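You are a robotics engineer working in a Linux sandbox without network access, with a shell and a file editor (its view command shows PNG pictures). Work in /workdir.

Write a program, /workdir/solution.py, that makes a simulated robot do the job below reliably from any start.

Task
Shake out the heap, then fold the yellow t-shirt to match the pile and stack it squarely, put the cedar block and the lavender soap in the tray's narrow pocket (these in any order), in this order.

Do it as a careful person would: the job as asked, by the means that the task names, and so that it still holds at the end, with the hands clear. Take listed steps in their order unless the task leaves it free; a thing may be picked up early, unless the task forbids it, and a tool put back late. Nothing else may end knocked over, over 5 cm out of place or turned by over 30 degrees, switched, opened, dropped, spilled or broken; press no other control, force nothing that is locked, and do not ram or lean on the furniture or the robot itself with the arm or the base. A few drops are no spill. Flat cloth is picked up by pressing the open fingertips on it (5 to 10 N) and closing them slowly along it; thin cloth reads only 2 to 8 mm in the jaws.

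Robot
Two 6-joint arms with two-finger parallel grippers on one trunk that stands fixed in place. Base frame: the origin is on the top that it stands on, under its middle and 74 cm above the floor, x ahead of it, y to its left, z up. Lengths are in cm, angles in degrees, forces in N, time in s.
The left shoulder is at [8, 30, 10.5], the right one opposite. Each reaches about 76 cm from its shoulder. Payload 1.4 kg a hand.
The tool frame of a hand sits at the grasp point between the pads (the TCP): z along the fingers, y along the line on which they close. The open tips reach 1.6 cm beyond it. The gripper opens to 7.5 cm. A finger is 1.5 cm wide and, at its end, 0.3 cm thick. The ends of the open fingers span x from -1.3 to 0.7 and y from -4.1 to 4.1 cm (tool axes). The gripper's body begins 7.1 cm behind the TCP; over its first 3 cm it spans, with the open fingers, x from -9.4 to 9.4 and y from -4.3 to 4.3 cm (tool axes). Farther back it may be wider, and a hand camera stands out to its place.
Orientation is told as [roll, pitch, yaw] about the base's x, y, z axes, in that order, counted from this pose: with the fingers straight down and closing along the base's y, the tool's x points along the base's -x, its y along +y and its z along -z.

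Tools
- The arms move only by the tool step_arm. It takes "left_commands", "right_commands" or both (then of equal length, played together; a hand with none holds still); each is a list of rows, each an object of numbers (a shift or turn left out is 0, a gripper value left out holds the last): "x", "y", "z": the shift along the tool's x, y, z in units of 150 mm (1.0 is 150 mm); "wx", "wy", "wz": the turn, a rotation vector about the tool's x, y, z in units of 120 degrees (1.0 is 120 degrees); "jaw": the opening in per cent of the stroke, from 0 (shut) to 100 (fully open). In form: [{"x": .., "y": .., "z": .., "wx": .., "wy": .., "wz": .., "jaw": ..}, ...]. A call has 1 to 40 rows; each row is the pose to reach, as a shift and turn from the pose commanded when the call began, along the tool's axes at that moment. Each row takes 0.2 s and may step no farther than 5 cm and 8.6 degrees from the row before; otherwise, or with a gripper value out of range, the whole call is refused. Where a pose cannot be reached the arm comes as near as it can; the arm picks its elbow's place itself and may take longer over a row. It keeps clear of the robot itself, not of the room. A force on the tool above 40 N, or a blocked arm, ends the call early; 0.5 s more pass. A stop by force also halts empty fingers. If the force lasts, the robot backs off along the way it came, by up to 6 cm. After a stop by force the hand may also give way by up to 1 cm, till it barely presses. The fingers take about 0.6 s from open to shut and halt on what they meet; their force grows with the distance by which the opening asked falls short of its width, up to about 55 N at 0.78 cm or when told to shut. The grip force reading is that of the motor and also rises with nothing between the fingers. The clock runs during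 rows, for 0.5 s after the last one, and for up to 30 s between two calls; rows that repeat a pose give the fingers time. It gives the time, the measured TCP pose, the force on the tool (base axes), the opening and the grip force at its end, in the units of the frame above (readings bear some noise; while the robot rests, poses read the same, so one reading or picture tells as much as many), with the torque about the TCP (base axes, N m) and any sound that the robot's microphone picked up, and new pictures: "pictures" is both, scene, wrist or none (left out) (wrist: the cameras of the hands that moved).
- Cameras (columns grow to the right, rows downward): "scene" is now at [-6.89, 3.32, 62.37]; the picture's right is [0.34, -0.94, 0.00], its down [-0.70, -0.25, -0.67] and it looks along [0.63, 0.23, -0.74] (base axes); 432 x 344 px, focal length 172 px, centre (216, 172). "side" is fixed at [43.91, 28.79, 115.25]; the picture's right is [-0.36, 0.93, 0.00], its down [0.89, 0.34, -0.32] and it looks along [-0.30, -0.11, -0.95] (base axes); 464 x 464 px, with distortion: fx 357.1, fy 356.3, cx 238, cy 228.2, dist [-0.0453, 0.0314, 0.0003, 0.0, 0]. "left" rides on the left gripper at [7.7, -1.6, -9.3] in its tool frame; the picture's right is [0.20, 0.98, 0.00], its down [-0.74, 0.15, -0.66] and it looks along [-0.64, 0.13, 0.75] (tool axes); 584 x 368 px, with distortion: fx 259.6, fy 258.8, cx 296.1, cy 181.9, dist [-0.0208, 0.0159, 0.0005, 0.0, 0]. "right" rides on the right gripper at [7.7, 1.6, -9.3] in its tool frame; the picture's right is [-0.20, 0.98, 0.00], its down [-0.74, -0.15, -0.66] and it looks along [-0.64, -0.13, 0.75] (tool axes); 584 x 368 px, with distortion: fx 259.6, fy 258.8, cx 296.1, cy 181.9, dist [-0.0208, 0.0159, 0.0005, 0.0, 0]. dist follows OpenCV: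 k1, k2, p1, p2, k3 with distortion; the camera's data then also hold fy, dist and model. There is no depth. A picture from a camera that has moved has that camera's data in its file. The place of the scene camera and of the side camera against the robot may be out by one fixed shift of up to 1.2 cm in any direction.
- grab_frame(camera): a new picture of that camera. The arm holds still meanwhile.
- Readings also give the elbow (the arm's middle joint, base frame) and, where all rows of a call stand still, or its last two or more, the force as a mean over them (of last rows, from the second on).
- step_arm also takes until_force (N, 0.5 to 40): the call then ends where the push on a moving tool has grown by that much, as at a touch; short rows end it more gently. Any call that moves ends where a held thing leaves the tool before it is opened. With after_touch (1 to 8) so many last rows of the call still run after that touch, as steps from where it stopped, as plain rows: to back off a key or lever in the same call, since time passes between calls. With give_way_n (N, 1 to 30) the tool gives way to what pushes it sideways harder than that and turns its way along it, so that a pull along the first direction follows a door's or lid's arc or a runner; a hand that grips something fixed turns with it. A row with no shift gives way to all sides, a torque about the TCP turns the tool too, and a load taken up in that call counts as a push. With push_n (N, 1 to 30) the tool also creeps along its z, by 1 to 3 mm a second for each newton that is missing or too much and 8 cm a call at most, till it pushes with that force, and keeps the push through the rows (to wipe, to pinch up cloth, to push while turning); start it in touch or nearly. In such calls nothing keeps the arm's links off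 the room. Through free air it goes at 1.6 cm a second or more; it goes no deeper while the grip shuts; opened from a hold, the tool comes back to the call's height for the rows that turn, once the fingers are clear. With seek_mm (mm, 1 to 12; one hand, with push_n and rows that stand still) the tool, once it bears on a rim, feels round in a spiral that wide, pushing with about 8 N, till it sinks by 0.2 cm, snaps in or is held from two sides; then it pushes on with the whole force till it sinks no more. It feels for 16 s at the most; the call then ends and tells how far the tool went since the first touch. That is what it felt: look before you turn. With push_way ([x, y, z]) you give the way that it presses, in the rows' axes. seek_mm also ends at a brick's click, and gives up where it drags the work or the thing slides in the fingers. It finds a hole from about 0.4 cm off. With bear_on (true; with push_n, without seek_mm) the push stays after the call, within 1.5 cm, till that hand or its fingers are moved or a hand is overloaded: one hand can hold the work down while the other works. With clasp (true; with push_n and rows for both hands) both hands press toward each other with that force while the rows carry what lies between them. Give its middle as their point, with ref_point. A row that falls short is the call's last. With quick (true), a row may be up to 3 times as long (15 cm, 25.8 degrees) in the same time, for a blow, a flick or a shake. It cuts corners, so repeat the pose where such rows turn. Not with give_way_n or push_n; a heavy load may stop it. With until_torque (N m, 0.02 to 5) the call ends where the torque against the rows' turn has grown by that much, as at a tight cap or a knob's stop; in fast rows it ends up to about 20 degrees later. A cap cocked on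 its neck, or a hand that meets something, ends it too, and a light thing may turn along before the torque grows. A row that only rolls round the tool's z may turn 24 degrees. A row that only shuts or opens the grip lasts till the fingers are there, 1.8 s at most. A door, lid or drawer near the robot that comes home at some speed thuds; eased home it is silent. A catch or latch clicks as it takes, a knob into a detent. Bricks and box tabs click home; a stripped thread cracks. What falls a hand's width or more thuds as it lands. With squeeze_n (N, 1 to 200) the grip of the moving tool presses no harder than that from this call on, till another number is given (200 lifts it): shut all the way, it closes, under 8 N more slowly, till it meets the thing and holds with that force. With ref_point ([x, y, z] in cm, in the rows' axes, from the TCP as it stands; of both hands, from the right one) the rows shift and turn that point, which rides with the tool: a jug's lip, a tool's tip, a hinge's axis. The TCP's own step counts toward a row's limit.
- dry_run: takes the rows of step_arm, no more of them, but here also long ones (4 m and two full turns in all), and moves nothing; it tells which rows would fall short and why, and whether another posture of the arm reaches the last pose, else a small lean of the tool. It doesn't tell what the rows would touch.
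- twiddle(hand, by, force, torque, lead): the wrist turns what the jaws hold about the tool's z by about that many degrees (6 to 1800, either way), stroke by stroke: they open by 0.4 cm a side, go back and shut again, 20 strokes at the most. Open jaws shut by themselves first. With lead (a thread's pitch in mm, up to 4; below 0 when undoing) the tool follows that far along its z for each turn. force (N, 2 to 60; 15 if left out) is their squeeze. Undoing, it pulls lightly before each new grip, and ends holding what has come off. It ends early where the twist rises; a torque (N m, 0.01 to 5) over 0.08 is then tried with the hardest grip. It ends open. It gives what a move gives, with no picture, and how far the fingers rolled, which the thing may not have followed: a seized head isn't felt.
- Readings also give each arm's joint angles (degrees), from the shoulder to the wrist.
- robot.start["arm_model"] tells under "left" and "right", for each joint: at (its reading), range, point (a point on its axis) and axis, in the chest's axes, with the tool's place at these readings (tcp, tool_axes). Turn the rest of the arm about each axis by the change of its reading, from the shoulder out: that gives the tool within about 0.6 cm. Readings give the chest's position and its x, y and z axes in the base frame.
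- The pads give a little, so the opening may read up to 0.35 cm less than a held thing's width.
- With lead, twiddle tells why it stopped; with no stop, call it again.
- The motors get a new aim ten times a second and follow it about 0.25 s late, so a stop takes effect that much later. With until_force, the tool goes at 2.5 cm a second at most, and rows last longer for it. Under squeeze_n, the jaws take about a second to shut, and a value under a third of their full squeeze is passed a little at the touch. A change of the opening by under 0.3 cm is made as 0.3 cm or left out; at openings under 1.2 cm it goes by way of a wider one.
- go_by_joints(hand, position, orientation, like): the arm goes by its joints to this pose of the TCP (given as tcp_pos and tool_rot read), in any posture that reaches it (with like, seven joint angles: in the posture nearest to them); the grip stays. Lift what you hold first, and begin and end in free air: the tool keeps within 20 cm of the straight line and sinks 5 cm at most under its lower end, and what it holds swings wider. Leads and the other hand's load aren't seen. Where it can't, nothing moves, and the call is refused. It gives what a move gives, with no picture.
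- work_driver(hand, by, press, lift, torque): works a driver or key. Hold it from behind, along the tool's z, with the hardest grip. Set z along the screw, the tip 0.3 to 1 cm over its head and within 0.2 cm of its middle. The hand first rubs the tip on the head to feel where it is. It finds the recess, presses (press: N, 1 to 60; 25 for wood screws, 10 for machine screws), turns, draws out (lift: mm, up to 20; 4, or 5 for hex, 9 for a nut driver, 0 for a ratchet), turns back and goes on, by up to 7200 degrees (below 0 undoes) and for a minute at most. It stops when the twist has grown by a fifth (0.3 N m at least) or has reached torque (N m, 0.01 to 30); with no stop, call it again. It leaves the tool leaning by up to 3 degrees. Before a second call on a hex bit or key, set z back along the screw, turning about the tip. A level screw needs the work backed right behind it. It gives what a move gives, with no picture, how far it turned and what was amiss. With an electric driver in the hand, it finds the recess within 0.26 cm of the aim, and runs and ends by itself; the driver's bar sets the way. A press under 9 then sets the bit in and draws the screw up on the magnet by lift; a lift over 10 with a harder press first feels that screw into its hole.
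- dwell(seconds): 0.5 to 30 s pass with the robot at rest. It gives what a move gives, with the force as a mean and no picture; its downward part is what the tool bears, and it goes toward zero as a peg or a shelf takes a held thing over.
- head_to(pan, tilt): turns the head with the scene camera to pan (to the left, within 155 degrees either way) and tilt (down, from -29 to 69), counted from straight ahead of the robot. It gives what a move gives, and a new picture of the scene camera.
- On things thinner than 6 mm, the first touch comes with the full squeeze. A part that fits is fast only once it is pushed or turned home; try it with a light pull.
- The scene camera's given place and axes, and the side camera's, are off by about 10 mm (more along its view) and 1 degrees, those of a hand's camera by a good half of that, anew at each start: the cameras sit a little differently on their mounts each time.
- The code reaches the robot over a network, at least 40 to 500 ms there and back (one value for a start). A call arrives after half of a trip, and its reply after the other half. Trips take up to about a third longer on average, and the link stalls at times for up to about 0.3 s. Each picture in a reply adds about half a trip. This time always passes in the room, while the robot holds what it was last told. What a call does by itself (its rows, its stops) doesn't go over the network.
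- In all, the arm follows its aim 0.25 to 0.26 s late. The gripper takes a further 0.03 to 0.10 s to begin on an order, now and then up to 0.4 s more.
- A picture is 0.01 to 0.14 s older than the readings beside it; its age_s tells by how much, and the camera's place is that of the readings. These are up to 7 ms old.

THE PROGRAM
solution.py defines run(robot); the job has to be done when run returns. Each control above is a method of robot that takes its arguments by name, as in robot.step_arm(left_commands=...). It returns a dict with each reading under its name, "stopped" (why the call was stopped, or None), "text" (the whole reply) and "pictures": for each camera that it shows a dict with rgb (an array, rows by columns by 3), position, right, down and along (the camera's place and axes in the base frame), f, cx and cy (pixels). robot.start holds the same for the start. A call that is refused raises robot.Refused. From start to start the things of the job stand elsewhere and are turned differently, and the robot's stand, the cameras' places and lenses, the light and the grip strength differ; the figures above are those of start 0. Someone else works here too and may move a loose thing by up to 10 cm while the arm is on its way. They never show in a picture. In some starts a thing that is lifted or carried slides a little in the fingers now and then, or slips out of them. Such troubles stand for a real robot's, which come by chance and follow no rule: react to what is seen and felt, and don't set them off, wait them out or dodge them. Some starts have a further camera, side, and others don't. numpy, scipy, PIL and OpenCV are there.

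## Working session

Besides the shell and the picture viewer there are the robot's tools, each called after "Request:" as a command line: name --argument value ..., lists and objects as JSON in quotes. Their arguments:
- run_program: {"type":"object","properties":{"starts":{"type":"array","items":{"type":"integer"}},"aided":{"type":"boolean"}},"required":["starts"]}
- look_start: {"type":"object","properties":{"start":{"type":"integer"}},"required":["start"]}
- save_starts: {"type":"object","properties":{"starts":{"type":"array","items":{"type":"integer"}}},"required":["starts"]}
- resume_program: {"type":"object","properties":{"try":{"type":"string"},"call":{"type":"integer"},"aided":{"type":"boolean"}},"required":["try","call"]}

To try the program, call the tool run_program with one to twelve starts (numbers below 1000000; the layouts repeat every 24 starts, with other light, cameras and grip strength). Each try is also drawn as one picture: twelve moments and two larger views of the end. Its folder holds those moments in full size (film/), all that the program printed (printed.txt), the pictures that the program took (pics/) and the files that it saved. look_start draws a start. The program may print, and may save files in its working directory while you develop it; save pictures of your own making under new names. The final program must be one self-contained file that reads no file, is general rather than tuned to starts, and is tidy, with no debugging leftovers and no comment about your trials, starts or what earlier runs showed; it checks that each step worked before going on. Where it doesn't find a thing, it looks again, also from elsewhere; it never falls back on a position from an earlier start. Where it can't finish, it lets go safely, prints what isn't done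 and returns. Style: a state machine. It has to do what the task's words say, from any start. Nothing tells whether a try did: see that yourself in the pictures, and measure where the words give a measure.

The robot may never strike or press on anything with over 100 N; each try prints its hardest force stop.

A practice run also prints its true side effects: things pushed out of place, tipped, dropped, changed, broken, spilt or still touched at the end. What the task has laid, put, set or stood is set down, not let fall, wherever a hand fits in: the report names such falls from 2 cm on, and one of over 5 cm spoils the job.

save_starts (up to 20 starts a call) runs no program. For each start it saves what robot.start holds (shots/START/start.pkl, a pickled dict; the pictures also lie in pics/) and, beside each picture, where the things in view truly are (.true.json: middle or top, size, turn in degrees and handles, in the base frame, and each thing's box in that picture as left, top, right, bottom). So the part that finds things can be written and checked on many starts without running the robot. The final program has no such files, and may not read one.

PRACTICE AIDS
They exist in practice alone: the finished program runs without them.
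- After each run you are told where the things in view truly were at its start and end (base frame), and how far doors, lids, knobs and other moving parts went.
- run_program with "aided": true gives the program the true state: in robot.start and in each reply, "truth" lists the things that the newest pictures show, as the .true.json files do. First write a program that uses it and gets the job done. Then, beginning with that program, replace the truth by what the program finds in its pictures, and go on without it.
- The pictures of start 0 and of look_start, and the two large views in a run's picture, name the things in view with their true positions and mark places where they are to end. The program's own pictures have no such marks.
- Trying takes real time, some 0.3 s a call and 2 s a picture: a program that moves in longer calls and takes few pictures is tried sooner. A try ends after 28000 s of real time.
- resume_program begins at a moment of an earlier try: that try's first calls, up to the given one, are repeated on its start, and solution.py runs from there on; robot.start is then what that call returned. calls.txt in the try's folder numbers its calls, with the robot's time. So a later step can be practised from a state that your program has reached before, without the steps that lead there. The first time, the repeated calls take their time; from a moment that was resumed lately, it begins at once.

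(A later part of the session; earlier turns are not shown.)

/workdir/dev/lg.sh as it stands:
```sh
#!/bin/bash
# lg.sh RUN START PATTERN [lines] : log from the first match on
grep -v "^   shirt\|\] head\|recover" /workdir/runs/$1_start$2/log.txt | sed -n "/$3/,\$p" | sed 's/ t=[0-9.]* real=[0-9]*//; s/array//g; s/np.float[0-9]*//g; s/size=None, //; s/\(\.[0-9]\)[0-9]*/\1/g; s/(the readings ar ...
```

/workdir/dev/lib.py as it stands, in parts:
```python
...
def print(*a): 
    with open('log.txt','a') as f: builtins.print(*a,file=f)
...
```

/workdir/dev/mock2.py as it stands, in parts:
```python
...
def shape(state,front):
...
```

```bash
cd /workdir/dev; cat final.py; ls -la out/a.png ../out/a.png 2>&1
```

```text
"""final.py RUN starts.. -> out/a.png : last side picture in the tray's frame, pile outline (from the first picture) in red"""
import sys,glob,os,json
from cam import *
G={}
for f in sorted(glob.glob('/workdir/src/[a-d]_*.py')): exec(compile(open(f).read(),f,'exec'),G)
globals().update({k:v for k,v in G.items() if k not in('load','grid')})
LINES=(-17.2,-11.2,17.2),(-12.45,12.45)
def tray(c,guess,yaw,reach=7):
    p=Plan(Picture(c),(-15,60),(-35,95),2.6); return p.frame(LINES,np.array(guess),yaw,reach,14)
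def local(c,t,z,S=10):
    a=np.arange(-20,20,1/S); b=np.arange(15,-15,-1/S); A,B=np.meshgrid(a,b)
    P=t.middle+A[...,None]*heading(t.yaw)+B[...,None]*heading(t.yaw+90)
    uv=project(c,np.dstack([P,0*A+z])).astype(np.float32)
    return cv2.remap(np.ascontiguousarray(c['rgb'][:,:,::-1]),uv[...,0],uv[...,1],cv2.INTER_CUBIC),A,B
L=[]
for s in sys.argv[2:]:
    d=f'/workdir/runs/{sys.argv[1]}_start{s}'; F=sorted(glob.glob(d+'/pics/*_side.png'))
    T=json.load(open(f'/workdir/shots/{int(s)%24}/pics/000_side.true.json'))['things']
    tr=[t for t in T if t['name']=='drawer tray'][0]; pl=max([t for t in T if t['name']=='folded t-shirt'],key=lambda t:t['centre'][2])
    yaw=wrapped(tr['yaw']-90,180); off=np.array(pl['centre'][:2])-tr['centre'][:2]; off=np.array([off@heading(yaw),off@heading(yaw+90)]); py=wrapped(pl['yaw']-tr['yaw'],180)
    best=None
    for f in F[::-1][:int(os.environ.get('BACK',1))]:
        c=load(f)
        t=max([tray(c,tr['centre'][:2],yaw),tray(c,(28,-4),-88)],key=lambda t:t.contrast)
        if best is None or t.contrast>best[0].contrast: best=t,c
    t,c=best
    im,A,B=local(c,t,5.6); l=np.log(im.astype(float)+6); m=((l[...,1]-l[...,0]>0.45)&(l[...,2]-l[...,1]>0.03)&(l[...,2]-l[...,1]<0.5)).astype(np.uint8)
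    m=cv2.morphologyEx(m,cv2.MORPH_OPEN,np.ones((5,5))); n,lab,st,_=cv2.connectedComponentsWithStats(m)
    txt=''
    if n>1:
        m=ndimage.binary_fill_holes(lab==1+st[1:,4].argmax()); P=np.c_[A[m],B[m]]-off; u=P@heading(py); v=P@heading(py+90)
        q=lambda x:np.quantile(x,(.003,.997))
        e=np.r_[q(u)-(-11.45,11.45),q(v)-(-9.45,9.45)]*(-1,1,-1,1)
        txt='collar%+.1f fold%+.1f R%+.1f L%+.1f %.1fx%.1f f%.2f'%(*e,np.ptp(q(u)),np.ptp(q(v)),m.sum()/100/np.ptp(q(u))/np.ptp(q(v)))
    box=np.array([off+a*11.45*heading(py)+b*9.45*heading(py+90) for a,b in((1,1),(1,-1),(-1,-1),(-1,1))])
    cv2.polylines(im,[np.int32(np.c_[(box[:,0]+20)*10,(15-box[:,1])*10])],True,(0,0,255),1)
    cv2.putText(im,s,(3,14),0,.5,(0,255,255),1); cv2.putText(im,txt,(3,294),0,.42,(0,0,0),3); cv2.putText(im,txt,(3,294),0,.42,(255,255,255),1); print(s,txt,'tray',t.middle.round(1),t.yaw,'was',tr['centre'][:2],yaw); L.append(im)
cv2.imwrite('/workdir/out/a.png',grid(L,3))
ls: cannot access 'out/a.png': No such file or directory
-rw-r--r-- 1 agent agent 1714935 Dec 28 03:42 ../out/a.png
```

View /workdir/out/a.png

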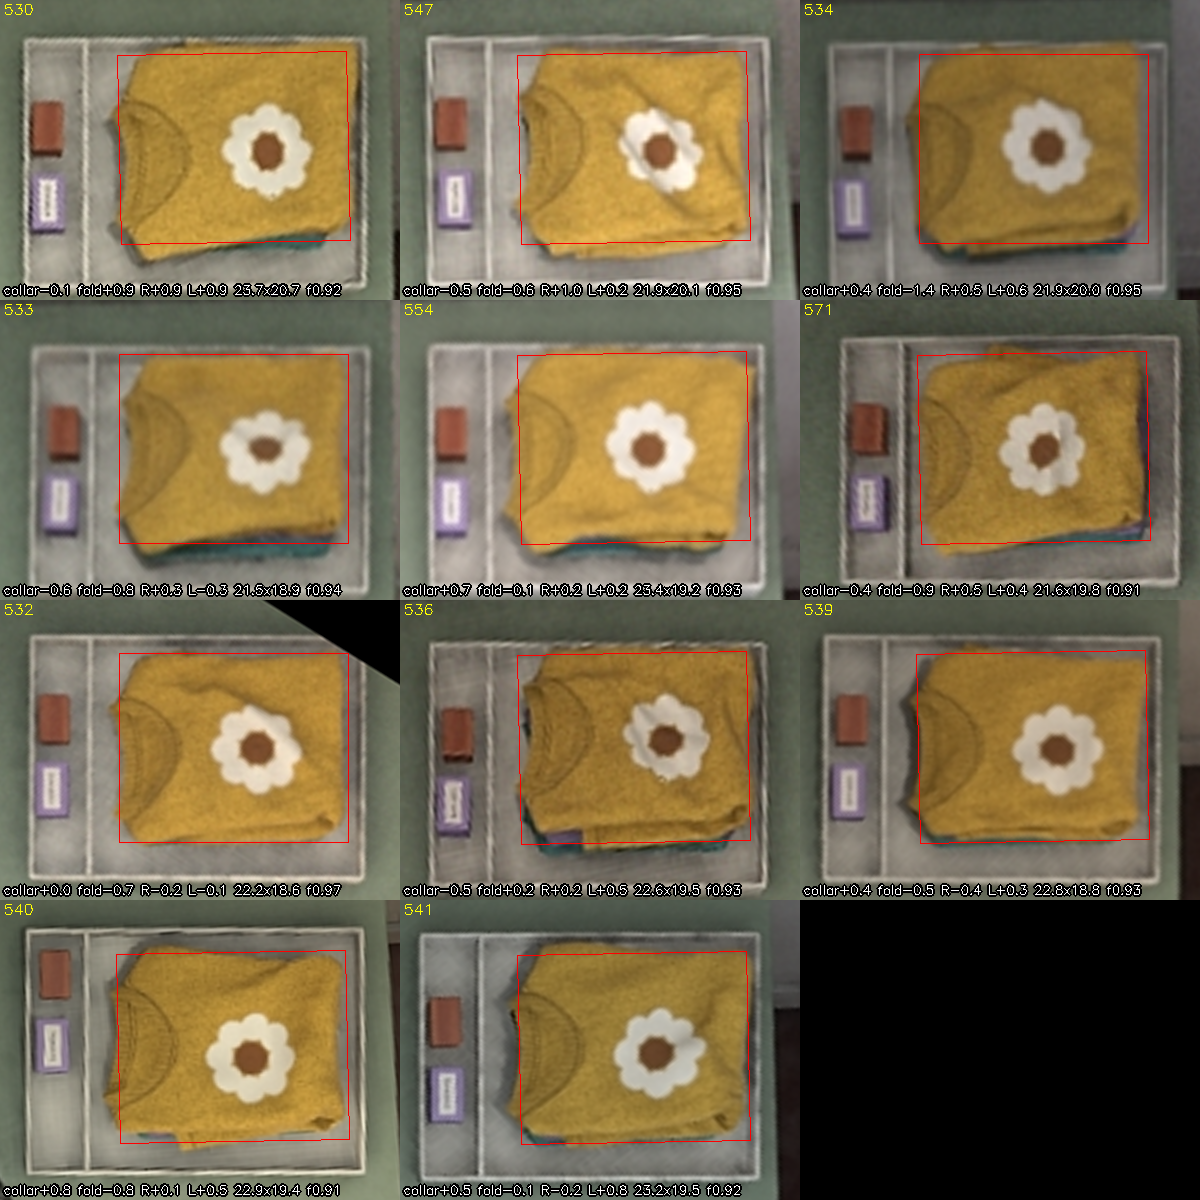

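```bash
cd /workdir/dev; W=260 bash lg.sh 051 535 'take_right_sleeve' 50
```

```text
[32] step take_right_sleeve/grip_pose | r [23.6,-42.5,14.5] [0,0,1] F[0,-1,-1] o4.9 g0
[34] step take_right_sleeve/pinch | r [25.4,-5.7,1.9] [6,-1,49] F[3,1,8] o0.2 g51
[35] step take_right_sleeve/carry | r [27.1,-11.1,3.2] [6,0,49] F[1,1,-1] o0.2 g51
tip [15.6 14.6] 70.6 100.4
[37] step take_left_sleeve/grip_pose | l [23.7,41.6,14.8] [0,0,3] F[-2,-1,0] o5.0 g0
[39] step take_left_sleeve/pinch | l [16.5,14.5,1.6] [-7,1,13] F[1,4,14] o0.2 g51
[40] step shake_out/carry | l [48.5,26.7,35.3] [23,-44,-36] F[4,-1,4] o0.1 g51 | r [48.5,-16.8,36.9] [-16,-53,38] F[-3,0,-5] o0.2 g51
[41] step shake_out/carry | l [18.9,25.3,10.9] [0,0,32] F[2,-1,2] o0.1 g51 | r [15.6,-16.4,11.3] [18,-28,-14] F[1,2,2] o0.2 g51
[42] step shake_out/aside | l [23.6,41.4,14.7] [0,0,3] F[-1,-2,-1] o3.9 g0
[44] step take_hem/grip_pose | l [23.8,41.5,14.8] [0,0,3] F[0,-2,-1] o4.9 g0
corner [ 38.7 -13.9] -46.8 [ 37.6 -12.6 0.7 -91.8 30.
 -6. ]
[46] step take_hem/pinch | l [38.2,-12.1,1.7] [-5,-31,-89] F[0,1,2] o0.2 g51
[47] step spread/carry | l [50.7,19.0,27.3] [-5,-37,-5] F[-1,0,-2] o0.2 g51 | r [49.8,-11.4,36.8] [-47,-36,85] F[-4,-1,-5] o0.2 g51
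[48] step spread/carry STOP:stopped in row 6 (left hand): the force on the tool passed its limit at 40 N | l [51.6,18.8,14.9] [-2,-16,-7] F[1,0,1] o0.2 g51 | r [51.9,-10.9,23.9] [-27,-22,75] F[5,4,3] o0.2 g51
spread: a hand fell short of its way
[61] step take_right_sleeve/grip_pose | r [23.7,-42.4,14.8] [0,0,2] F[0,1,-1] o4.9 g0
[63] step take_right_sleeve/pinch | r [44.8,-10.9,2.1] [6,0,55] F[-1,-1,4] o0.3 g51
[64] step take_right_sleeve/carry | r [48.9,-15.5,4.6] [4,-3,54] F[-5,-1,-1] o0.3 g51
tip [22.3 13.2 ] 79.1 139.5
[66] step take_left_sleeve/grip_pose | l [23.8,41.6,14.8] [0,0,3] F[0,-1,0] o5.0 g0
[68] step take_left_sleeve/pinch | l [24.0,12.8,1.5] [-8,1,52] F[-2,2,12] o0.2 g51
[69] step shake_out/carry | l [48.8,25.7,35.3] [21,-45,-36] F[-3,0,-4] o0.2 g51 | r [47.6,-15.8,37.2] [-14,-54,38] F[-1,2,0] o0.3 g51
[70] step shake_out/carry | l [18.6,25.0,10.9] [-1,0,32] F[1,-1,2] o0.2 g51 | r [15.5,-16.2,11.4] [19,-28,-14] F[0,2,2] o0.3 g51
[71] step shake_out/aside | l [23.9,41.2,14.5] [0,0,3] F[-1,-1,-1] o3.9 g0
[73] step take_hem/grip_pose | l [23.9,41.3,14.7] [0,0,3] F[-1,-1,-2] o5.0 g0
corner [ 23.4 -20.5] -72.8 [ 22.9 -18.8 0.7 -117.8 30.
 -6. ]
 gap 0.8 row 7 own 6.2 row 0 of 23
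[75] step take_hem/pinch | l [24.0,-18.2,1.8] [-4,-31,-116] F[2,-2,5] o0.0 g37
 gap 0.8 row 7 own 6.2 row 0 of 17
[76] step take_hem/pinch | l [34.0,20.2,13.8] [0,0,-56] F[-2,0,-1] o4.0 g0
take_hem: the fingers caught too little cloth
[84] step take_hem/grip_pose | l [24.2,41.7,14.9] [0,0,3] F[1,0,1] o4.9 g0
corner [ 23.7 -20.8] -69.8 [ 23.1 -19.2 0.7 -114.8 30.
 -6. ]
 gap 0.9 row 7 own 6.2 row 0 of 23
[86] step take_hem/pinch | l [24.2,-18.5,1.8] [-4,-30,-113] F[0,0,4] o0.0 g40
 gap 0.9 row 7 own 6.2 row 0 of 17
[87] step take_hem/pinch | l [33.7,20.5,13.6] [0,0,-54] F[0,0,-1] o4.0 g0
take_hem: the fingers caught too little cloth
[95] step take_hem/grip_pose | l [24.2,41.8,14.8] [0,0,2] F[1,1,1] o4.9 g0
corner [ 23.4 -20.8] -72.2 [ 22.9 -19.2 0.7 -117.2 30.
 -6. ]
 gap 0.5 row 7 own 6.2 row 0 of 23
[97] step take_hem/pinch | l [24.1,-18.5,1.8] [-4,-30,-115] F[4,-4,5] o0.0 g39
 gap 0.5 row 7 own 6.2 row 0 of 17
[98] step take_hem/pinch | l [33.9,20.6,13.5] [-1,0,-56] F[-2,1,-2] o4.0 g0
take_hem: the fingers caught too little cloth
[109] step take_right_sleeve/grip_pose | r [23.8,-42.3,14.8] [0,0,1] F[-2,1,-1] o4.9 g0
```

```bash
cd /workdir/dev; ls ../runs/051_start535/pics | head -40; grep -n "" ../runs/051_start535/log.txt | sed -n '/\[46\]/,/\[61\]/p' | cut -c1-330; cat sheet.py
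```

```text
000_left.json
000_left.png
000_right.json
000_right.png
000_scene.json
000_scene.png
000_side.json
000_side.png
004_scene.json
004_scene.png
005_left.json
005_left.png
006_left.json
006_left.png
007_left.json
007_left.png
009_left.json
009_left.png
010_scene.json
010_scene.png
011_side.json
011_side.png
012_right.json
012_right.png
013_right.json
013_right.png
014_right.json
014_right.png
016_right.json
016_right.png
017_scene.json
017_scene.png
018_side.json
018_side.png
020_scene.json
020_scene.png
026_scene.json
026_scene.png
028_scene.json
028_scene.png
45:[46] step take_hem/pinch t=94.9 real=576 | l [38.2,-12.1,1.7] [-5,-31,-89] F[0,1,2] o0.23 g51
46:[47] step spread/carry t=99.5 real=690 | l [50.7,19.0,27.3] [-5,-37,-5] F[-1,0,-2] o0.23 g51 | r [49.8,-11.4,36.8] [-47,-36,85] F[-4,-1,-5] o0.2 g51
47:[48] step spread/carry t=101.2 real=779 STOP:stopped in row 6 (left hand): the force on the tool passed its limit at 40 N (the readings are from after the stop); the commanded pose is now the measured one | l [51.6,18.8,14.9] [-2,-16,-7] F[1,0,1] o0.23 g51 | r [51.9,-10.9,23.9] [-27,-22,75] F[5,4,3] o0.2 g51
48:   shirt [[[52.8,18.4,13.1],[44.1,20.6,0.5],[33.2,-7.7,0.1],[53.7,-11.0,22.1]],'neck',[53.4,-11.3,-0.5],'open',0.29,'top',24.5]
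49:spread: a hand fell short of its way
50:[50] step recover t=103.7 real=894 STOP:stopped in row 9 (right hand): the force on the tool passed its limit at 40 N (the readings are from after the stop); the commanded pose is now the measured one | l [24.6,19.1,13.2] [0,0,-7] F[0,-1,-2] o0.23 g51 | r [24.9,-10.6,21.9] [-9,-12,78] F[0,0,-1] o0.2 g51
51:[51] step recover t=105.5 real=993 | l [24.7,19.1,13.2] [0,-1,-7] F[0,0,0] o2.73 g0 | r [24.9,-10.6,21.9] [-9,-12,78] F[0,0,0] o2.7 g0
52:[52] step recover/retreat t=106.3 real=1017 | l [24.7,19.2,14.1] [0,-1,-7] F[-1,0,-1] o2.73 g0 | r [24.9,-10.6,22.9] [-9,-13,78] F[-2,-3,-4] o2.7 g0
53:[53] step recover/retreat t=107.5 real=1030 | r [26.1,-20.6,22.8] [-11,-13,78] F[1,2,3] o2.7 g0
54:[54] step recover/retreat t=108.9 real=1034 | r [23.5,-42.2,14.6] [0,0,2] F[-2,2,-3] o2.7 g0
55:[55] go_b recover/retreat t=109.8 real=1035 | r [23.5,-42.3,14.7] [0,0,2] F[-2,1,-2] o2.7 g0
56:[56] step recover/retreat t=111.0 real=1037 | l [24.7,28.7,14.3] [0,-1,-7] F[2,0,1] o2.73 g0
57:[57] step recover/retreat t=112.2 real=1039 | l [23.7,41.5,15.0] [0,0,3] F[-2,-2,-2] o2.73 g0
58:[58] go_b recover/retreat t=113.0 real=1040 | l [23.8,41.5,14.8] [0,0,3] F[-1,-1,-2] o2.73 g0
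59:   shirt [[[22.9,19.3,1.3],[37.9,22.9,0.1],[31.4,-8.2,0.1],[23.3,-6.1,3.6]],'neck',[41.3,-10.8,2.5],'open',0.54,'top',5.8]
60:[61] step take_right_sleeve/grip_pose t=114.9 real=1044 | r [23.7,-42.4,14.8] [0,0,2] F[0,1,-1] o4.99 g0
"""sheet.py RUN cam cols(comma list of indices or all) starts...  -> out/a.png ; ortho views with state names"""
import sys,glob,re
from cam import *
run,c,cols=sys.argv[1],sys.argv[2],sys.argv[3];L=[];S=float(__import__('os').environ.get('S',4.6))
rows=[]
for s in sys.argv[4:]:
    F=sorted(glob.glob(f'/workdir/runs/{run}_start{s}/pics/*_{c}.png'))[1:]
    idx=range(len(F)) if cols=='all' else [int(i) for i in cols.split(',')]
    row=[]
    for i in idx:
        if -len(F)<=i<len(F):
            a=ortho(load(F[i]),xr=(2,58),yr=(-28,36),s=S,gridl=False);cv2.putText(a,f'{s} {F[i].split("/")[-1][:3]}',(3,14),0,.5,(0,255,255),1);row.append(a)
        else: row.append(np.zeros((10,10,3),np.uint8))
    rows.append(row)
n=int(__import__('os').environ.get('N',0)) or max(map(len,rows))
for r in rows: L+=r+[np.zeros((10,10,3),np.uint8)]*(-len(r)%n)
cv2.imwrite('/workdir/out/a.png',grid(L,n))
```

```bash
cd /workdir; cat src/d_move.py
```

```text
# ---------------------------------------------------------------- arms
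# A pose is (x, y, z, yaw, pitch, roll). With pitch the fingers point ahead along the yaw's heading and
# both tips stay level; with roll they point to the left of it, along the line on which they close.

DOWN = np.diag([-1.0, 1, -1])
SHOULDER = {hand: vec(6, 30 * SIDE[hand], 10.5) for hand in HANDS}
UPPER_ARM, FOREARM, WRIST, HAND, CRANK = 26.4, 25.22, 7.4, 16.63, 4.4
JOINT_RANGE = vec(-148, -88, 19, -74, 2, -118), vec(173, 118, 161, 101.7, 178, 118)
REST, SAG = vec(39.7, 29.5, 12), 0.8                    # where the left TCP is as it reads, but for this sag
ERROR_SPREAD = vec(0.6, 0.5, 0.5, 2.5, 1.7, 2.7, 0.3, 0.3, 0.5, 0.35, 0.35, 0.35)   # six joints, then the camera's mount
TIPS = 1.6                                              # how far the fingertips reach beyond the TCP


def pose(place, z, yaw=0.0, pitch=0.0, roll=0.0):
    return vec(place[0], place[1], z, yaw, pitch, roll)


def posture(hand, place, axes):
    """The six joint angles, in radians, that bring the tool to a place with these axes."""
    x, z = axes[..., 0], axes[..., 2]
    wrist = place - CRANK * x - HAND * z - SHOULDER[hand]
    swing = np.arctan2(wrist[..., 1], wrist[..., 0])
    cos, sin = np.cos(swing), np.sin(swing)
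    dip = wrapped(np.arctan2(z[..., 0] * cos + z[..., 1] * sin, z[..., 2]) - np.pi / 2, 2 * np.pi) + np.pi / 2
    out, up = np.hypot(wrist[..., 0], wrist[..., 1]) - 2 - WRIST * np.sin(dip), wrist[..., 2] - WRIST * np.cos(dip)
    elbow = np.arccos(np.clip((out ** 2 + up ** 2 - UPPER_ARM ** 2 - FOREARM ** 2) / (2 * UPPER_ARM * FOREARM), -1, 1))
    lift = np.arctan2(out, up) - np.arctan2(FOREARM * np.sin(elbow), UPPER_ARM + FOREARM * np.cos(elbow))
    aside = np.pi / 2 + np.arcsin(np.clip(z[..., 1] * cos - z[..., 0] * sin, -1, 1))
    unrolled = np.stack([cos * np.cos(dip), sin * np.cos(dip), -np.sin(dip)], -1)
    roll = np.arctan2((x * np.cross(z, unrolled)).sum(-1), (x * unrolled).sum(-1))
    return np.stack([swing, lift, elbow, dip - lift - elbow, aside, roll], -1)


def tool_at(hand, joints):
    """The tool's place and axes at these joint angles."""
    swing, lift, elbow, bend, aside, roll = np.moveaxis(joints, -1, 0)[..., None]
    way = lambda dip: np.concatenate([np.sin(dip) * np.cos(swing), np.sin(dip) * np.sin(swing), np.cos(dip)], -1)
    dip, level = lift + elbow + bend, way(0 * lift + np.pi / 2)
    wrist = SHOULDER[hand] + 2 * level + UPPER_ARM * way(lift) + FOREARM * way(lift + elbow) + WRIST * way(dip)
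    z = np.sin(aside) * way(dip) - np.cos(aside) * np.cross((0, 0, 1), level)
    x = np.cos(roll) * way(dip + np.pi / 2) + np.sin(roll) * np.cross(z, way(dip + np.pi / 2))
    return wrist + CRANK * x + HAND * z, np.stack([x, np.cross(z, x), z], -1)


def deviation(hand, place, axes, offsets):
    """The shift and the turn from where the tool reads to where it is, when the joints are off by these angles."""
    def change(joints, offsets):
        (read, read_axes), (true, true_axes) = tool_at(hand, joints), tool_at(hand, joints + np.radians(offsets))
        return true - read, true_axes @ np.swapaxes(read_axes, -1, -2)

    rest = REST * (1, SIDE[hand], 1)
    farther = np.linalg.norm((place - SHOULDER[hand])[..., :2], axis=-1) - np.linalg.norm((rest - SHOULDER[hand])[:2])
    shift, turn = change(posture(hand, place, axes), offsets + np.multiply.outer(farther, (0, 0.02, 0, 0, 0, 0)))
    return shift - change(posture(hand, rest, DOWN), offsets)[0] - (0, 0, SAG), turn


def hand_picture(hand, tool, data, errors):
    """A hand camera's picture from its true place, given the tool's pose as read and the arm's errors."""
    shift, turn = deviation(hand, *tool, errors[:6])
    axes = {name: turn @ data[name] for name in ("right", "down", "along")}
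    return Picture({**data, **axes, "position": tool[0] + shift + turn @ (data["position"] - tool[0])}, errors[6:])


def arm_errors(hand, sights):
    """The errors that best explain these sights of known places: (tool, picture's data, places, pixels)."""
    def misses(errors):
        return np.concatenate([(hand_picture(hand, tool, data, errors).pixels(places) - pixels).ravel()
                               for tool, data, places, pixels in sights] + [errors / ERROR_SPREAD])

    start = least_squares(misses, np.zeros(12), loss="soft_l1", f_scale=3).x
    return least_squares(misses, start, loss="cauchy", f_scale=3).x


def joint_margin(hand, place, axes):
    """By how many degrees the arm's joints stay inside their range; negative where it cannot reach."""
    joints = np.degrees(posture(hand, place, axes)) * (-SIDE[hand], 1, 1, 1, 1, 1)
    return np.minimum(joints - JOINT_RANGE[0], JOINT_RANGE[1] - joints).min(-1)


def plain_axes(poses):
    return Rotation.from_euler("ZYX", np.asarray(poses)[..., 3:] * (1, -1, 1), degrees=True).as_matrix() @ DOWN


def tool_axes(hand, poses):
    """The tool's axes for each pose, leaning away from the shoulder as far as reaching it takes."""
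    away = poses[:, :2] - SHOULDER[hand][:2]
    pivot = np.c_[away[:, 1], -away[:, 0], np.zeros(len(poses))] / np.linalg.norm(away, axis=1)[:, None]
    upright, leans = plain_axes(poses), np.radians(np.arange(0, 110, 3.0))
    trials = Rotation.from_rotvec((pivot[:, None] * leans[:, None]).reshape(-1, 3)).as_matrix()
    spare = joint_margin(hand, poses[:, None, :3], trials.reshape(len(poses), -1, 3, 3) @ upright[:, None]) - 3
    first = np.where((spare >= 0).any(1), (spare >= 0).argmax(1), spare.argmax(1))
    rows, before = np.arange(len(poses)), np.maximum(first - 1, 0)
    back = np.clip(spare[rows, first] / (spare[rows, first] - spare[rows, before] + 1e-9), 0, 1)
    lean = leans[first] - back * (leans[first] - leans[before])
    return Rotation.from_rotvec(pivot * lean[:, None]).as_matrix() @ upright


def by_tips(hand, wanted):
    """The pose that brings the fingertips, rather than the TCP, over the wanted place."""
    return wanted - np.r_[TIPS * tool_axes(hand, wanted[None])[0, :2, 2], 0, 0, 0, 0]


def row_between(start, end):
    shift = start[1].T @ (end[0] - start[0]) / 15
    turn = np.degrees(Rotation.from_matrix(start[1].T @ end[1]).as_rotvec()) / 120
    return dict(zip(("x", "y", "z", "wx", "wy", "wz"), map(float, np.r_[shift, turn])))


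class Arms:
    """Keeps track of what each hand was last told, since all rows count from that."""

    def __init__(self, robot):
        self.robot, self.reading = robot, robot.start
        self.errors = {hand: np.zeros(12) for hand in HANDS}
        self.aim = {hand: self.measured(hand) for hand in HANDS}
        self.pose = {hand: self.measured_pose(hand) for hand in HANDS}
        self.unsure = set(HANDS)

    def measured(self, hand):
        axes = Rotation.from_euler("xyz", self.reading[hand + "_tool_rot"], degrees=True).as_matrix() @ DOWN
        return np.array(self.reading[hand + "_tcp_pos"], float), axes

    def measured_pose(self, hand):
        roll, pitch, yaw = self.reading[hand + "_tool_rot"]
        return np.r_[self.reading[hand + "_tcp_pos"], yaw, -pitch, roll] + self.correction(hand, *self.measured(hand))

    def correction(self, hand, place, axes):
        """What a pose as read lacks in place and yaw. Heights still leave out the sag that all poses share."""
        shift, turn = deviation(hand, place, axes, self.errors[hand][:6])
        yaw = Rotation.from_matrix(turn).as_rotvec(degrees=True)[..., 2:]
        return np.concatenate([shift + (0, 0, SAG), yaw * (1, 0, 0)], -1)

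    def aims(self, hand, poses):
        """The places and axes to ask for, so that the tool comes to these poses."""
        poses = np.array(poses, float)
        poses -= self.correction(hand, poses[:, :3], tool_axes(hand, poses))
        return poses[:, :3], tool_axes(hand, poses)

    def picture(self, hand):
        return hand_picture(hand, self.measured(hand), self.reading["pictures"][hand], self.errors[hand])

    def opening(self, hand):
        return self.reading[hand + "_opening"]

    def call(self, name, **arguments):
        self.reading = {**self.reading, "stopped": None, **getattr(self.robot, name)(**arguments)}
        return self.reading

    def step(self, rows, **options):
        """Plays one call of (place, axes, jaw) rows for each hand.

        A row that falls short is the call's last: gives how many rows ran, and by how much that one fell short.
        """
        commands = {hand + "_commands": [dict(row_between(self.aim[hand], row), **row[2]) for row in rows[hand]]
                    for hand in rows}
        reply = self.call("step_arm", **commands, **options)
        short = re.findall(r"(\w+) hand out of reach.*?row (\d+).*?short by ([\d.]+) cm and ([\d.]+)", reply["text"])
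        count = min([int(row) for _, row, _, _ in short] + [len(one) for one in rows.values()])
        for hand in rows:
            self.aim[hand] = rows[hand][count - 1][:2]
            if reply["stopped"] or hand + " hand out of reach" in reply["text"]:
                self.aim[hand] = self.measured(hand)
                self.unsure.add(hand)
        return count, np.inf if reply["stopped"] else max([0] + [float(cm) + float(turn) / 10 for _, _, cm, turn in short])

    def settle(self, hand):
        """In free air: sets the hand's aim outright, after a call has left it in doubt."""
        (place,), (axes,) = self.aims(hand, [self.pose[hand]])
        angles = Rotation.from_matrix(axes @ DOWN).as_euler("xyz", degrees=True)
        reply = self.call("go_by_joints", hand=hand, position=place.tolist(), orientation=angles.tolist())
        if reply["stopped"]:
            self.aim[hand], self.pose[hand] = self.measured(hand), self.measured_pose(hand)
            raise Trouble("the %s arm was stopped" % hand)
        self.aim[hand] = place, axes
        self.unsure.discard(hand)

    def can_reach(self, ways):
        """Whether the hands can pass through these poses without meeting the robot."""
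        commands = {hand + "_commands": [row_between(self.aim[hand], row) for row in zip(*self.aims(hand, way))]
                    for hand, way in ways.items()}
        return "fall short" not in self.robot.dry_run(**commands)["text"]


class Motion:
    """A way for one or both hands, built leg by leg and then played."""

    def __init__(self, arms, hands):
        self.arms, self.grip, self.quick = arms, {hand: {} for hand in hands}, False
        self.pose = {hand: arms.pose[hand] for hand in hands}
        self.last = {hand: arms.aim[hand] for hand in hands}
        self.rows = {hand: [] for hand in hands}

    def jaw(self, cm):
        """Sets the opening from here on: one for all hands, or one for each."""
        openings = np.broadcast_to(cm, len(self.grip))
        self.grip = {hand: {"jaw": float(np.clip(one / 0.075, 0, 100))} for hand, one in zip(self.grip, openings)}
        return self

    def to(self, poses, speed=24):
        """On to these poses, at so many cm a second at the most."""
        step, turn = speed / 5, np.radians(8.3 if speed < 25 else min(speed / 2.5, 24))
        self.quick |= speed >= 25
        places, turns, effort = {}, {}, 1e-6
        for hand in self.rows:
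            way = np.linspace(self.pose[hand], poses.get(hand, self.pose[hand]), 25)
            points, axes = self.arms.aims(hand, way[1:])
            places[hand] = np.vstack([self.last[hand][0], points])
            turns[hand] = Rotation.from_matrix(np.concatenate([[self.last[hand][1]], axes]))
            effort = np.maximum(effort, np.linalg.norm(np.diff(places[hand], axis=0), axis=1) / step)
            effort = np.maximum(effort, (turns[hand][:-1].inv() * turns[hand][1:]).magnitude() / turn)
            self.pose[hand] = way[-1]
        run = np.r_[0, np.cumsum(effort)]
        marks = np.linspace(0, run[-1], int(np.ceil(run[-1])) + 1)[1:]
        for hand in self.rows:
            stops = np.stack([np.interp(marks, run, places[hand][:, i]) for i in range(3)], -1)
            self.rows[hand] += [(*row, self.grip[hand]) for row in zip(stops, Slerp(run, turns[hand])(marks).as_matrix())]
            self.last[hand] = self.rows[hand][-1][:2]
        return self

    def travel(self, poses):
        """On through free air, giving the arms' own shoulders a wide berth."""
        bends = {}
        for hand, end in poses.items():
            start = self.pose[hand]
            share = (SHOULDER[hand][1] - start[1]) / (end[1] - start[1] + 1e-9)
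            bend = start + share * (end - start)
            if 0 < share < 1 and bend[0] < 25:
                bends[hand] = np.r_[25, bend[1], max(bend[2], 11), bend[3:]]
        if bends:
            self.to({hand: bends.get(hand, (self.pose[hand] + end) / 2) for hand, end in poses.items()}, 50)
        return self.to(poses, 50)

    def by(self, x=0.0, y=0.0, z=0.0, speed=24):
        return self.to({hand: self.pose[hand] + (x, y, z, 0, 0, 0) for hand in self.rows}, speed)

    def wait(self, rows):
        """Rows that all but stand still, so that each takes its usual time whatever the fingers do."""
        for hand, (place, axes) in self.last.items():
            self.rows[hand] += [(place + (0, 0, 0.06 * (i % 2)), axes, self.grip[hand]) for i in range(rows - 1, -1, -1)]
        return self

    def shut(self, rows):
        """Fingers that rub on cloth close slowly, and stay where they are when the call ends."""
        for hand, (place, axes) in self.jaw(0).last.items():
            self.rows[hand].append((place, axes, self.grip[hand]))
        return self.wait(rows)

    def play(self, pictures=None, slack=1.0, **options):
        """Tells whether the hands got to the end with no stop, and no row falling short by more than the slack."""
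        done, count = 0, len(next(iter(self.rows.values())))
        while done < count:
            options.update({"quick": True} if self.quick else {})
            options.update({"pictures": pictures} if pictures and done + 40 >= count else {})
            ran, short = self.arms.step({hand: rows[done:done + 40] for hand, rows in self.rows.items()}, **options)
            if short > slack:
                self.arms.pose.update({hand: self.arms.measured_pose(hand) for hand in self.rows})
                return False
            done, self.quick = done + ran, self.quick or short > 0
        self.arms.pose.update(self.pose)
        return True
```

```bash
cd /workdir/dev; ls ../runs/051_start535/pics | grep -E "side.png|scene.png" | tr '\n' ' '; ls ../runs/051_start535/film; rm -f ../out/a.png; N=4 python3 sheet.py 051 side 2,3,4,5,6,7,8,9 535
```

```text
000_scene.png 000_side.png 004_scene.png 010_scene.png 011_side.png 017_scene.png 018_side.png 020_scene.png 026_scene.png 028_scene.png 034_scene.png 035_scene.png 040_scene.png 041_side.png 049_scene.png 050_side.png 056_scene.png 057_side.png 068_scene.png 069_side.png 074_scene.png 075_side.png 083_scene.png 084_side.png 096_scene.png 097_side.png 108_scene.png 109_side.png 123_scene.png 124_side.png 134_scene.png 135_side.png 136_scene.png 137_side.png 148_scene.png 149_side.png 163_scene.png 164_side.png 199_scene.png 200_side.png 235_scene.png 236_side.png 271_scene.png 272_side.png 307_scene.png 308_side.png 310_scene.png 311_side.png 316_scene.png 317_side.png 319_scene.png 320_side.png 321_scene.png 322_side.png 324_scene.png 325_side.png 331_scene.png 332_side.png 334_scene.png 335_side.png 340_scene.png 341_side.png 343_scene.png 344_side.png 345_scene.png 346_side.png 348_scene.png 349_side.png 355_scene.png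 356_side.png 358_scene.png 359_side.png 00_0s.png
01_33s.png
02_61s.png
03_95s.png
04_128s.png
05_169s.png
06_227s.png
07_285s.png
08_310s.png
09_341s.png
10_351s.png
11_371s.png
```

View /workdir/out/a.png

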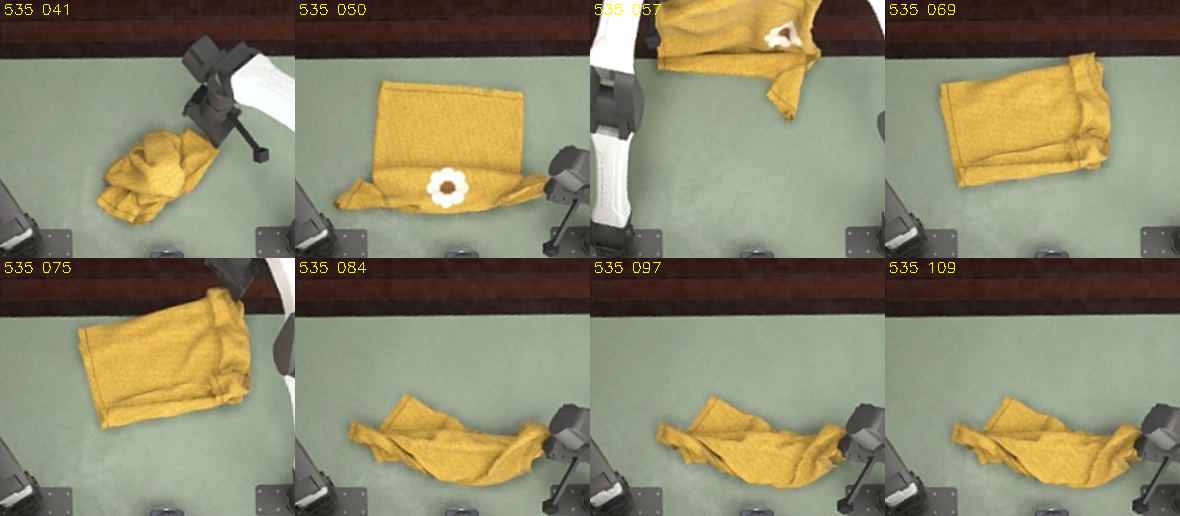

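```bash
cd /workdir/runs; grep -H "STOP" 04[4-9]_start*/log.txt 05*_start*/log.txt | grep -v "held thing left" | sed 's/ t=[0-9.]* real=[0-9]*//; s/(the readings are from after the stop)//; s/; the commanded pose is now the measured one//; s/the force on the tool passed its limit at//; s/\/log.txt//' | cut -c1-250; ls -d 04[4-9]_start* 05*_start* | wc -l; cat 051_start535/calls.txt | sed -n '46,53p' | cut -c1-300
```

```text
046_start434:[150] step draw_out/drag/pinch STOP:stopped in row 13 (right hand):  40 N  | l [27.7,14.0,2.1] [-7,0,12] F[1,0,2] o0.46 g22 | r [31.8,-24.4,1.7] [4,-1,6] F[1,0,1] o0.0 g0
046_start445:[46] step take_hem/pinch STOP:stopped in row 14 (left hand):  40 N  | l [40.3,-12.0,2.9] [-7,-29,-85] F[-1,2,1] o4.01 g0
048_start506:[121] step draw_up/take_fold/pinch STOP:stopped in row 16 (right hand):  40 N  | l [33.6,-5.2,2.9] [-14,21,11] F[-3,2,1] o0.65 g55 | r [17.1,-5.1,1.8] [-12,-28,19] F[0,0,0] o0.25 g55
048_start513:[131] step stack/take_fold/pinch STOP:stopped in row 3 (left hand): the arm was blocked (arm near the other arm) | l [34.9,-3.3,12.6] [-25,13,-6] F[1,-1,0] o3.66 g0 | r [21.1,-3.3,12.0] [-12,-22,12] F[0,0,0] o3.7 g0
048_start513:[145] step stack/take_fold/pinch STOP:stopped in row 1 (left hand): the arm was blocked (arm near the other arm) | l [35.7,-3.0,12.1] [-25,12,-7] F[1,-1,2] o3.66 g0 | r [20.9,-3.3,11.9] [-12,-22,12] F[0,0,0] o3.7 g0
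048_start523:[119] step draw_up/take_fold/pinch STOP:stopped in row 19 (left hand):  40 N  | l [35.8,-6.6,2.3] [-22,26,1] F[6,-3,2] o0.17 g52 | r [16.9,-2.2,2.6] [-14,-18,21] F[1,0,2] o0.51 g52
048_start523:[134] step draw_up/take_fold/pinch STOP:stopped in row 16 (left hand):  40 N  | l [36.1,-7.2,3.0] [-24,22,-4] F[2,-2,2] o3.67 g0 | r [16.8,-1.3,2.5] [-12,-17,17] F[1,-2,1] o3.71 g0
050_start506:[108] step draw_up/take_fold/pinch STOP:stopped in row 16 (right hand):  40 N  | l [33.0,-4.8,2.7] [-13,21,15] F[0,1,1] o0.5 g55 | r [16.3,-6.3,1.8] [-12,-28,24] F[-1,-1,0] o2.96 g0
050_start547:[107] step draw_in/drag/pinch STOP:stopped in row 14 (right hand):  40 N  | l [17.2,18.6,2.3] [-10,1,10] F[0,0,1] o0.4 g52 | r [22.4,-15.7,3.9] [9,1,12] F[-1,-1,2] o0.23 g52
051_start535:[48] step spread/carry STOP:stopped in row 6 (left hand):  40 N  | l [51.6,18.8,14.9] [-2,-16,-7] F[1,0,1] o0.23 g51 | r [51.9,-10.9,23.9] [-27,-22,75] F[5,4,3] o0.2 g51
051_start535:[50] step recover STOP:stopped in row 9 (right hand):  40 N  | l [24.6,19.1,13.2] [0,0,-7] F[0,-1,-2] o0.23 g51 | r [24.9,-10.6,21.9] [-9,-12,78] F[0,0,-1] o0.2 g51
66
46 94.9 s step_arm
47 99.5 s step_arm
48 101.2 s step_arm
49 101.3 s grab_frame
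50 103.7 s step_arm
51 105.5 s step_arm
52 106.3 s step_arm
53 107.5 s step_arm
```

```bash
cd /workdir/runs; for s in 530 547 534 533 535 536 539; do grep -E "take_hem/pinch|spread/carry|shake_out/carry" 051_start$s/log.txt | head -5 | sed 's/STOP.*measured one//' | cut -c1-200; echo; done; ls 051_start535/; python3 - <<'E'
import cv2,numpy as np
a=cv2.imread('/workdir/runs/051_start535/pics/057_side.png'); b=cv2.imread('/workdir/runs/051_start535/pics/056_scene.png'); c=cv2.imread('/workdir/runs/051_start535/film/03_95s.png')
print(a.shape,b.shape,c.shape)
h=600
r=lambda i:cv2.resize(i,(int(i.shape[1]*h/i.shape[0]),h),interpolation=cv2.INTER_CUBIC)
cv2.imwrite('/workdir/out/a.png',np.hstack([r(a),r(b)]))
E
```

```text
[58] step shake_out/carry t=89.6 real=511 | l [38.7,27.0,35.5] [17,-39,-32] F[-3,1,-2] o0.4 g7 | r [38.9,-16.9,35.6] [-8,-42,34] F[-2,-1,-4] o0.22 g55
[59] step shake_out/carry t=93.5 real=557 | l [18.7,24.9,11.4] [-1,0,36] F[2,1,1] o0.4 g6 | r [15.1,-17.5,10.6] [18,-28,-14] F[0,1,2] o0.22 g55
[64] step take_hem/pinch t=103.8 real=682 | l [34.7,-11.2,2.0] [-7,-21,-88] F[2,-2,4] o0.29 g54
[65] step spread/carry t=108.2 real=750 | l [40.9,19.0,28.3] [-7,-28,-4] F[-3,0,-3] o0.29 g55 | r [40.8,-11.7,36.0] [-34,-31,80] F[1,0,0] o0.2 g55
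[66] step spread/carry t=112.8 real=812 | l [12.2,18.8,2.8] [-1,0,-5] F[2,0,1] o0.29 g55 | r [3.2,-12.2,2.6] [0,0,25] F[2,2,1] o0.2 g55

[55] step shake_out/carry t=94.4 real=461 | l [37.8,26.6,37.3] [21,-40,-37] F[0,0,-3] o0.29 g50 | r [38.6,-16.5,37.9] [-11,-46,38] F[-2,-1,-4] o0.23 g52
[56] step shake_out/carry t=98.6 real=529 | l [18.6,24.9,11.2] [-1,0,31] F[0,-1,2] o0.29 g50 | r [14.2,-15.2,12.2] [18,-28,-12] F[0,1,2] o0.23 g52
[61] step take_hem/pinch t=110.5 real=660 | l [32.9,-13.2,2.8] [-5,-21,-92] F[3,-4,7] o0.29 g52
[62] step spread/carry t=116.0 real=737 | l [41.1,18.5,28.7] [-5,-29,-8] F[2,0,3] o0.29 g52 | r [40.4,-10.4,38.2] [-38,-34,85] F[4,2,5] o0.22 g52
[63] step spread/carry t=120.8 real=802 | l [11.8,17.7,2.6] [-1,0,-9] F[3,-1,3] o0.29 g52 | r [1.4,-9.1,2.7] [0,0,29] F[2,2,1] o0.23 g53

[49] step shake_out/carry t=83.8 real=405 | l [43.8,27.6,35.5] [23,-38,-40] F[-4,0,-7] o0.22 g56 | r [43.5,-17.0,36.0] [-12,-46,36] F[-1,0,-4] o0.19 g56
[50] step shake_out/carry t=87.7 real=460 | l [18.5,24.9,11.1] [-1,0,28] F[2,-1,1] o0.22 g56 | r [15.4,-17.0,11.2] [18,-28,-14] F[2,1,2] o0.19 g56
[55] step take_hem/pinch t=98.3 real=590 | l [34.9,-11.8,2.2] [-6,-21,-99] F[2,-4,5] o0.32 g56
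[56] step spread/carry t=102.9 real=650 | l [46.0,18.9,27.9] [-2,-32,-12] F[-6,0,-6] o0.32 g56 | r [45.4,-11.2,37.1] [-42,-35,84] F[-2,-2,-4] o0.19 g56
[57] step spread/carry t=106.8 real=714 | l [16.2,19.1,2.8] [-1,0,-12] F[3,-1,1] o0.32 g56 | r [7.5,-11.1,2.5] [0,-1,56] F[1,2,1] o0.19 g56

[54] step shake_out/carry t=113.1 real=425 | l [48.8,27.0,35.8] [24,-45,-37] F[4,0,4] o0.16 g57 | r [49.9,-17.2,35.8] [-19,-49,42] F[-2,-1,-1] o0.22 g57
[55] step shake_out/carry t=117.0 real=477 | l [18.6,25.2,11.2] [-1,0,32] F[1,-1,1] o0.16 g57 | r [16.1,-18.0,10.4] [18,-28,-11] F[0,0,2] o0.22 g57
[60] step take_hem/pinch t=129.1 real=604 | l [37.2,-12.3,1.9] [-6,-31,-85] F[-1,-1,2] o0.3 g57
[61] step spread/carry t=133.8 real=668 | l [51.2,18.5,28.4] [-5,-39,-6] F[-6,0,-5] o0.3 g57 | r [51.8,-11.4,35.7] [-47,-32,86] F[4,2,4] o0.19 g57
[62] step spread/carry t=138.3 real=737 | l [18.0,19.1,2.5] [-1,0,-8] F[3,-1,2] o0.3 g57 | r [10.0,-12.2,2.6] [0,0,74] F[2,2,1] o0.19 g57

[40] step shake_out/carry t=80.8 real=367 | l [48.5,26.7,35.3] [23,-44,-36] F[4,-1,4] o0.17 g51 | r [48.5,-16.8,36.9] [-16,-53,38] F[-3,0,-5] o0.2 g51
[41] step shake_out/carry t=84.4 real=426 | l [18.9,25.3,10.9] [0,0,32] F[2,-1,2] o0.17 g51 | r [15.6,-16.4,11.3] [18,-28,-14] F[1,2,2] o0.2 g51
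[46] step take_hem/pinch t=94.9 real=576 | l [38.2,-12.1,1.7] [-5,-31,-89] F[0,1,2] o0.23 g51
[47] step spread/carry t=99.5 real=690 | l [50.7,19.0,27.3] [-5,-37,-5] F[-1,0,-2] o0.23 g51 | r [49.8,-11.4,36.8] [-47,-36,85] F[-4,-1,-5] o0.2 g51
[48] step spread/carry t=101.2 real=779  | l [51.6,18.8,14.9] [-2,-16,-7] F[1,0,1] o0.23 g51 | r [51.9,-10.9,23.9] [-27,-22,75] F[5,4,3] o0.2 g51

[40] step shake_out/carry t=85.5 real=423 | l [52.9,27.0,37.8] [35,-50,-47] F[-2,-1,-2] o0.24 g50 | r [53.6,-16.8,35.1] [-20,-55,40] F[0,0,-1] o0.2 g50
[41] step shake_out/carry t=89.7 real=482 | l [18.6,24.5,11.2] [-1,0,31] F[0,0,1] o0.24 g50 | r [15.8,-17.4,10.8] [18,-28,-15] F[2,0,1] o0.2 g50
[46] step take_hem/pinch t=105.3 real=671 | l [39.5,-12.8,3.0] [-5,-31,-89] F[0,1,3] o0.41 g15
[47] step take_hem/pinch t=107.0 real=695 | l [39.4,-12.6,4.4] [-6,-31,-89] F[-3,4,-1] o0.41 g14
[48] step spread/carry t=111.7 real=755 | l [54.8,18.5,30.0] [-4,-50,-8] F[-6,2,-6] o0.41 g13 | r [55.7,-11.5,36.0] [-54,-36,88] F[0,0,0] o0.2 g50

[40] step shake_out/carry t=93.2 real=387 | l [54.3,26.8,33.7] [31,-47,-43] F[1,0,0] o0.17 g51 | r [54.1,-16.8,36.3] [-24,-56,44] F[-2,-1,-4] o0.24 g51
[41] step shake_out/carry t=97.3 real=442 | l [18.8,25.4,10.9] [0,0,31] F[2,1,2] o0.17 g51 | r [16.1,-17.6,10.6] [18,-28,-13] F[2,0,3] o0.24 g51
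[46] step take_hem/pinch t=109.5 real=592 | l [42.9,-11.2,1.7] [-6,-31,-63] F[1,0,3] o0.27 g52
[47] step spread/carry t=114.3 real=652 | l [55.4,18.9,27.4] [-3,-46,-9] F[0,0,0] o0.2 g51 | r [56.0,-11.6,35.9] [-55,-35,88] F[1,-1,0] o0.24 g51
[48] step spread/carry t=119.0 real=720 | l [18.2,19.6,2.6] [0,0,-8] F[4,0,2] o0.2 g51 | r [10.2,-11.5,2.7] [0,0,73] F[1,2,1] o0.2 g51

calls.txt
film
film.png
log.txt
pics
printed.txt
solution.py
(464, 464, 3) (344, 432, 3) (400, 640, 3)
```

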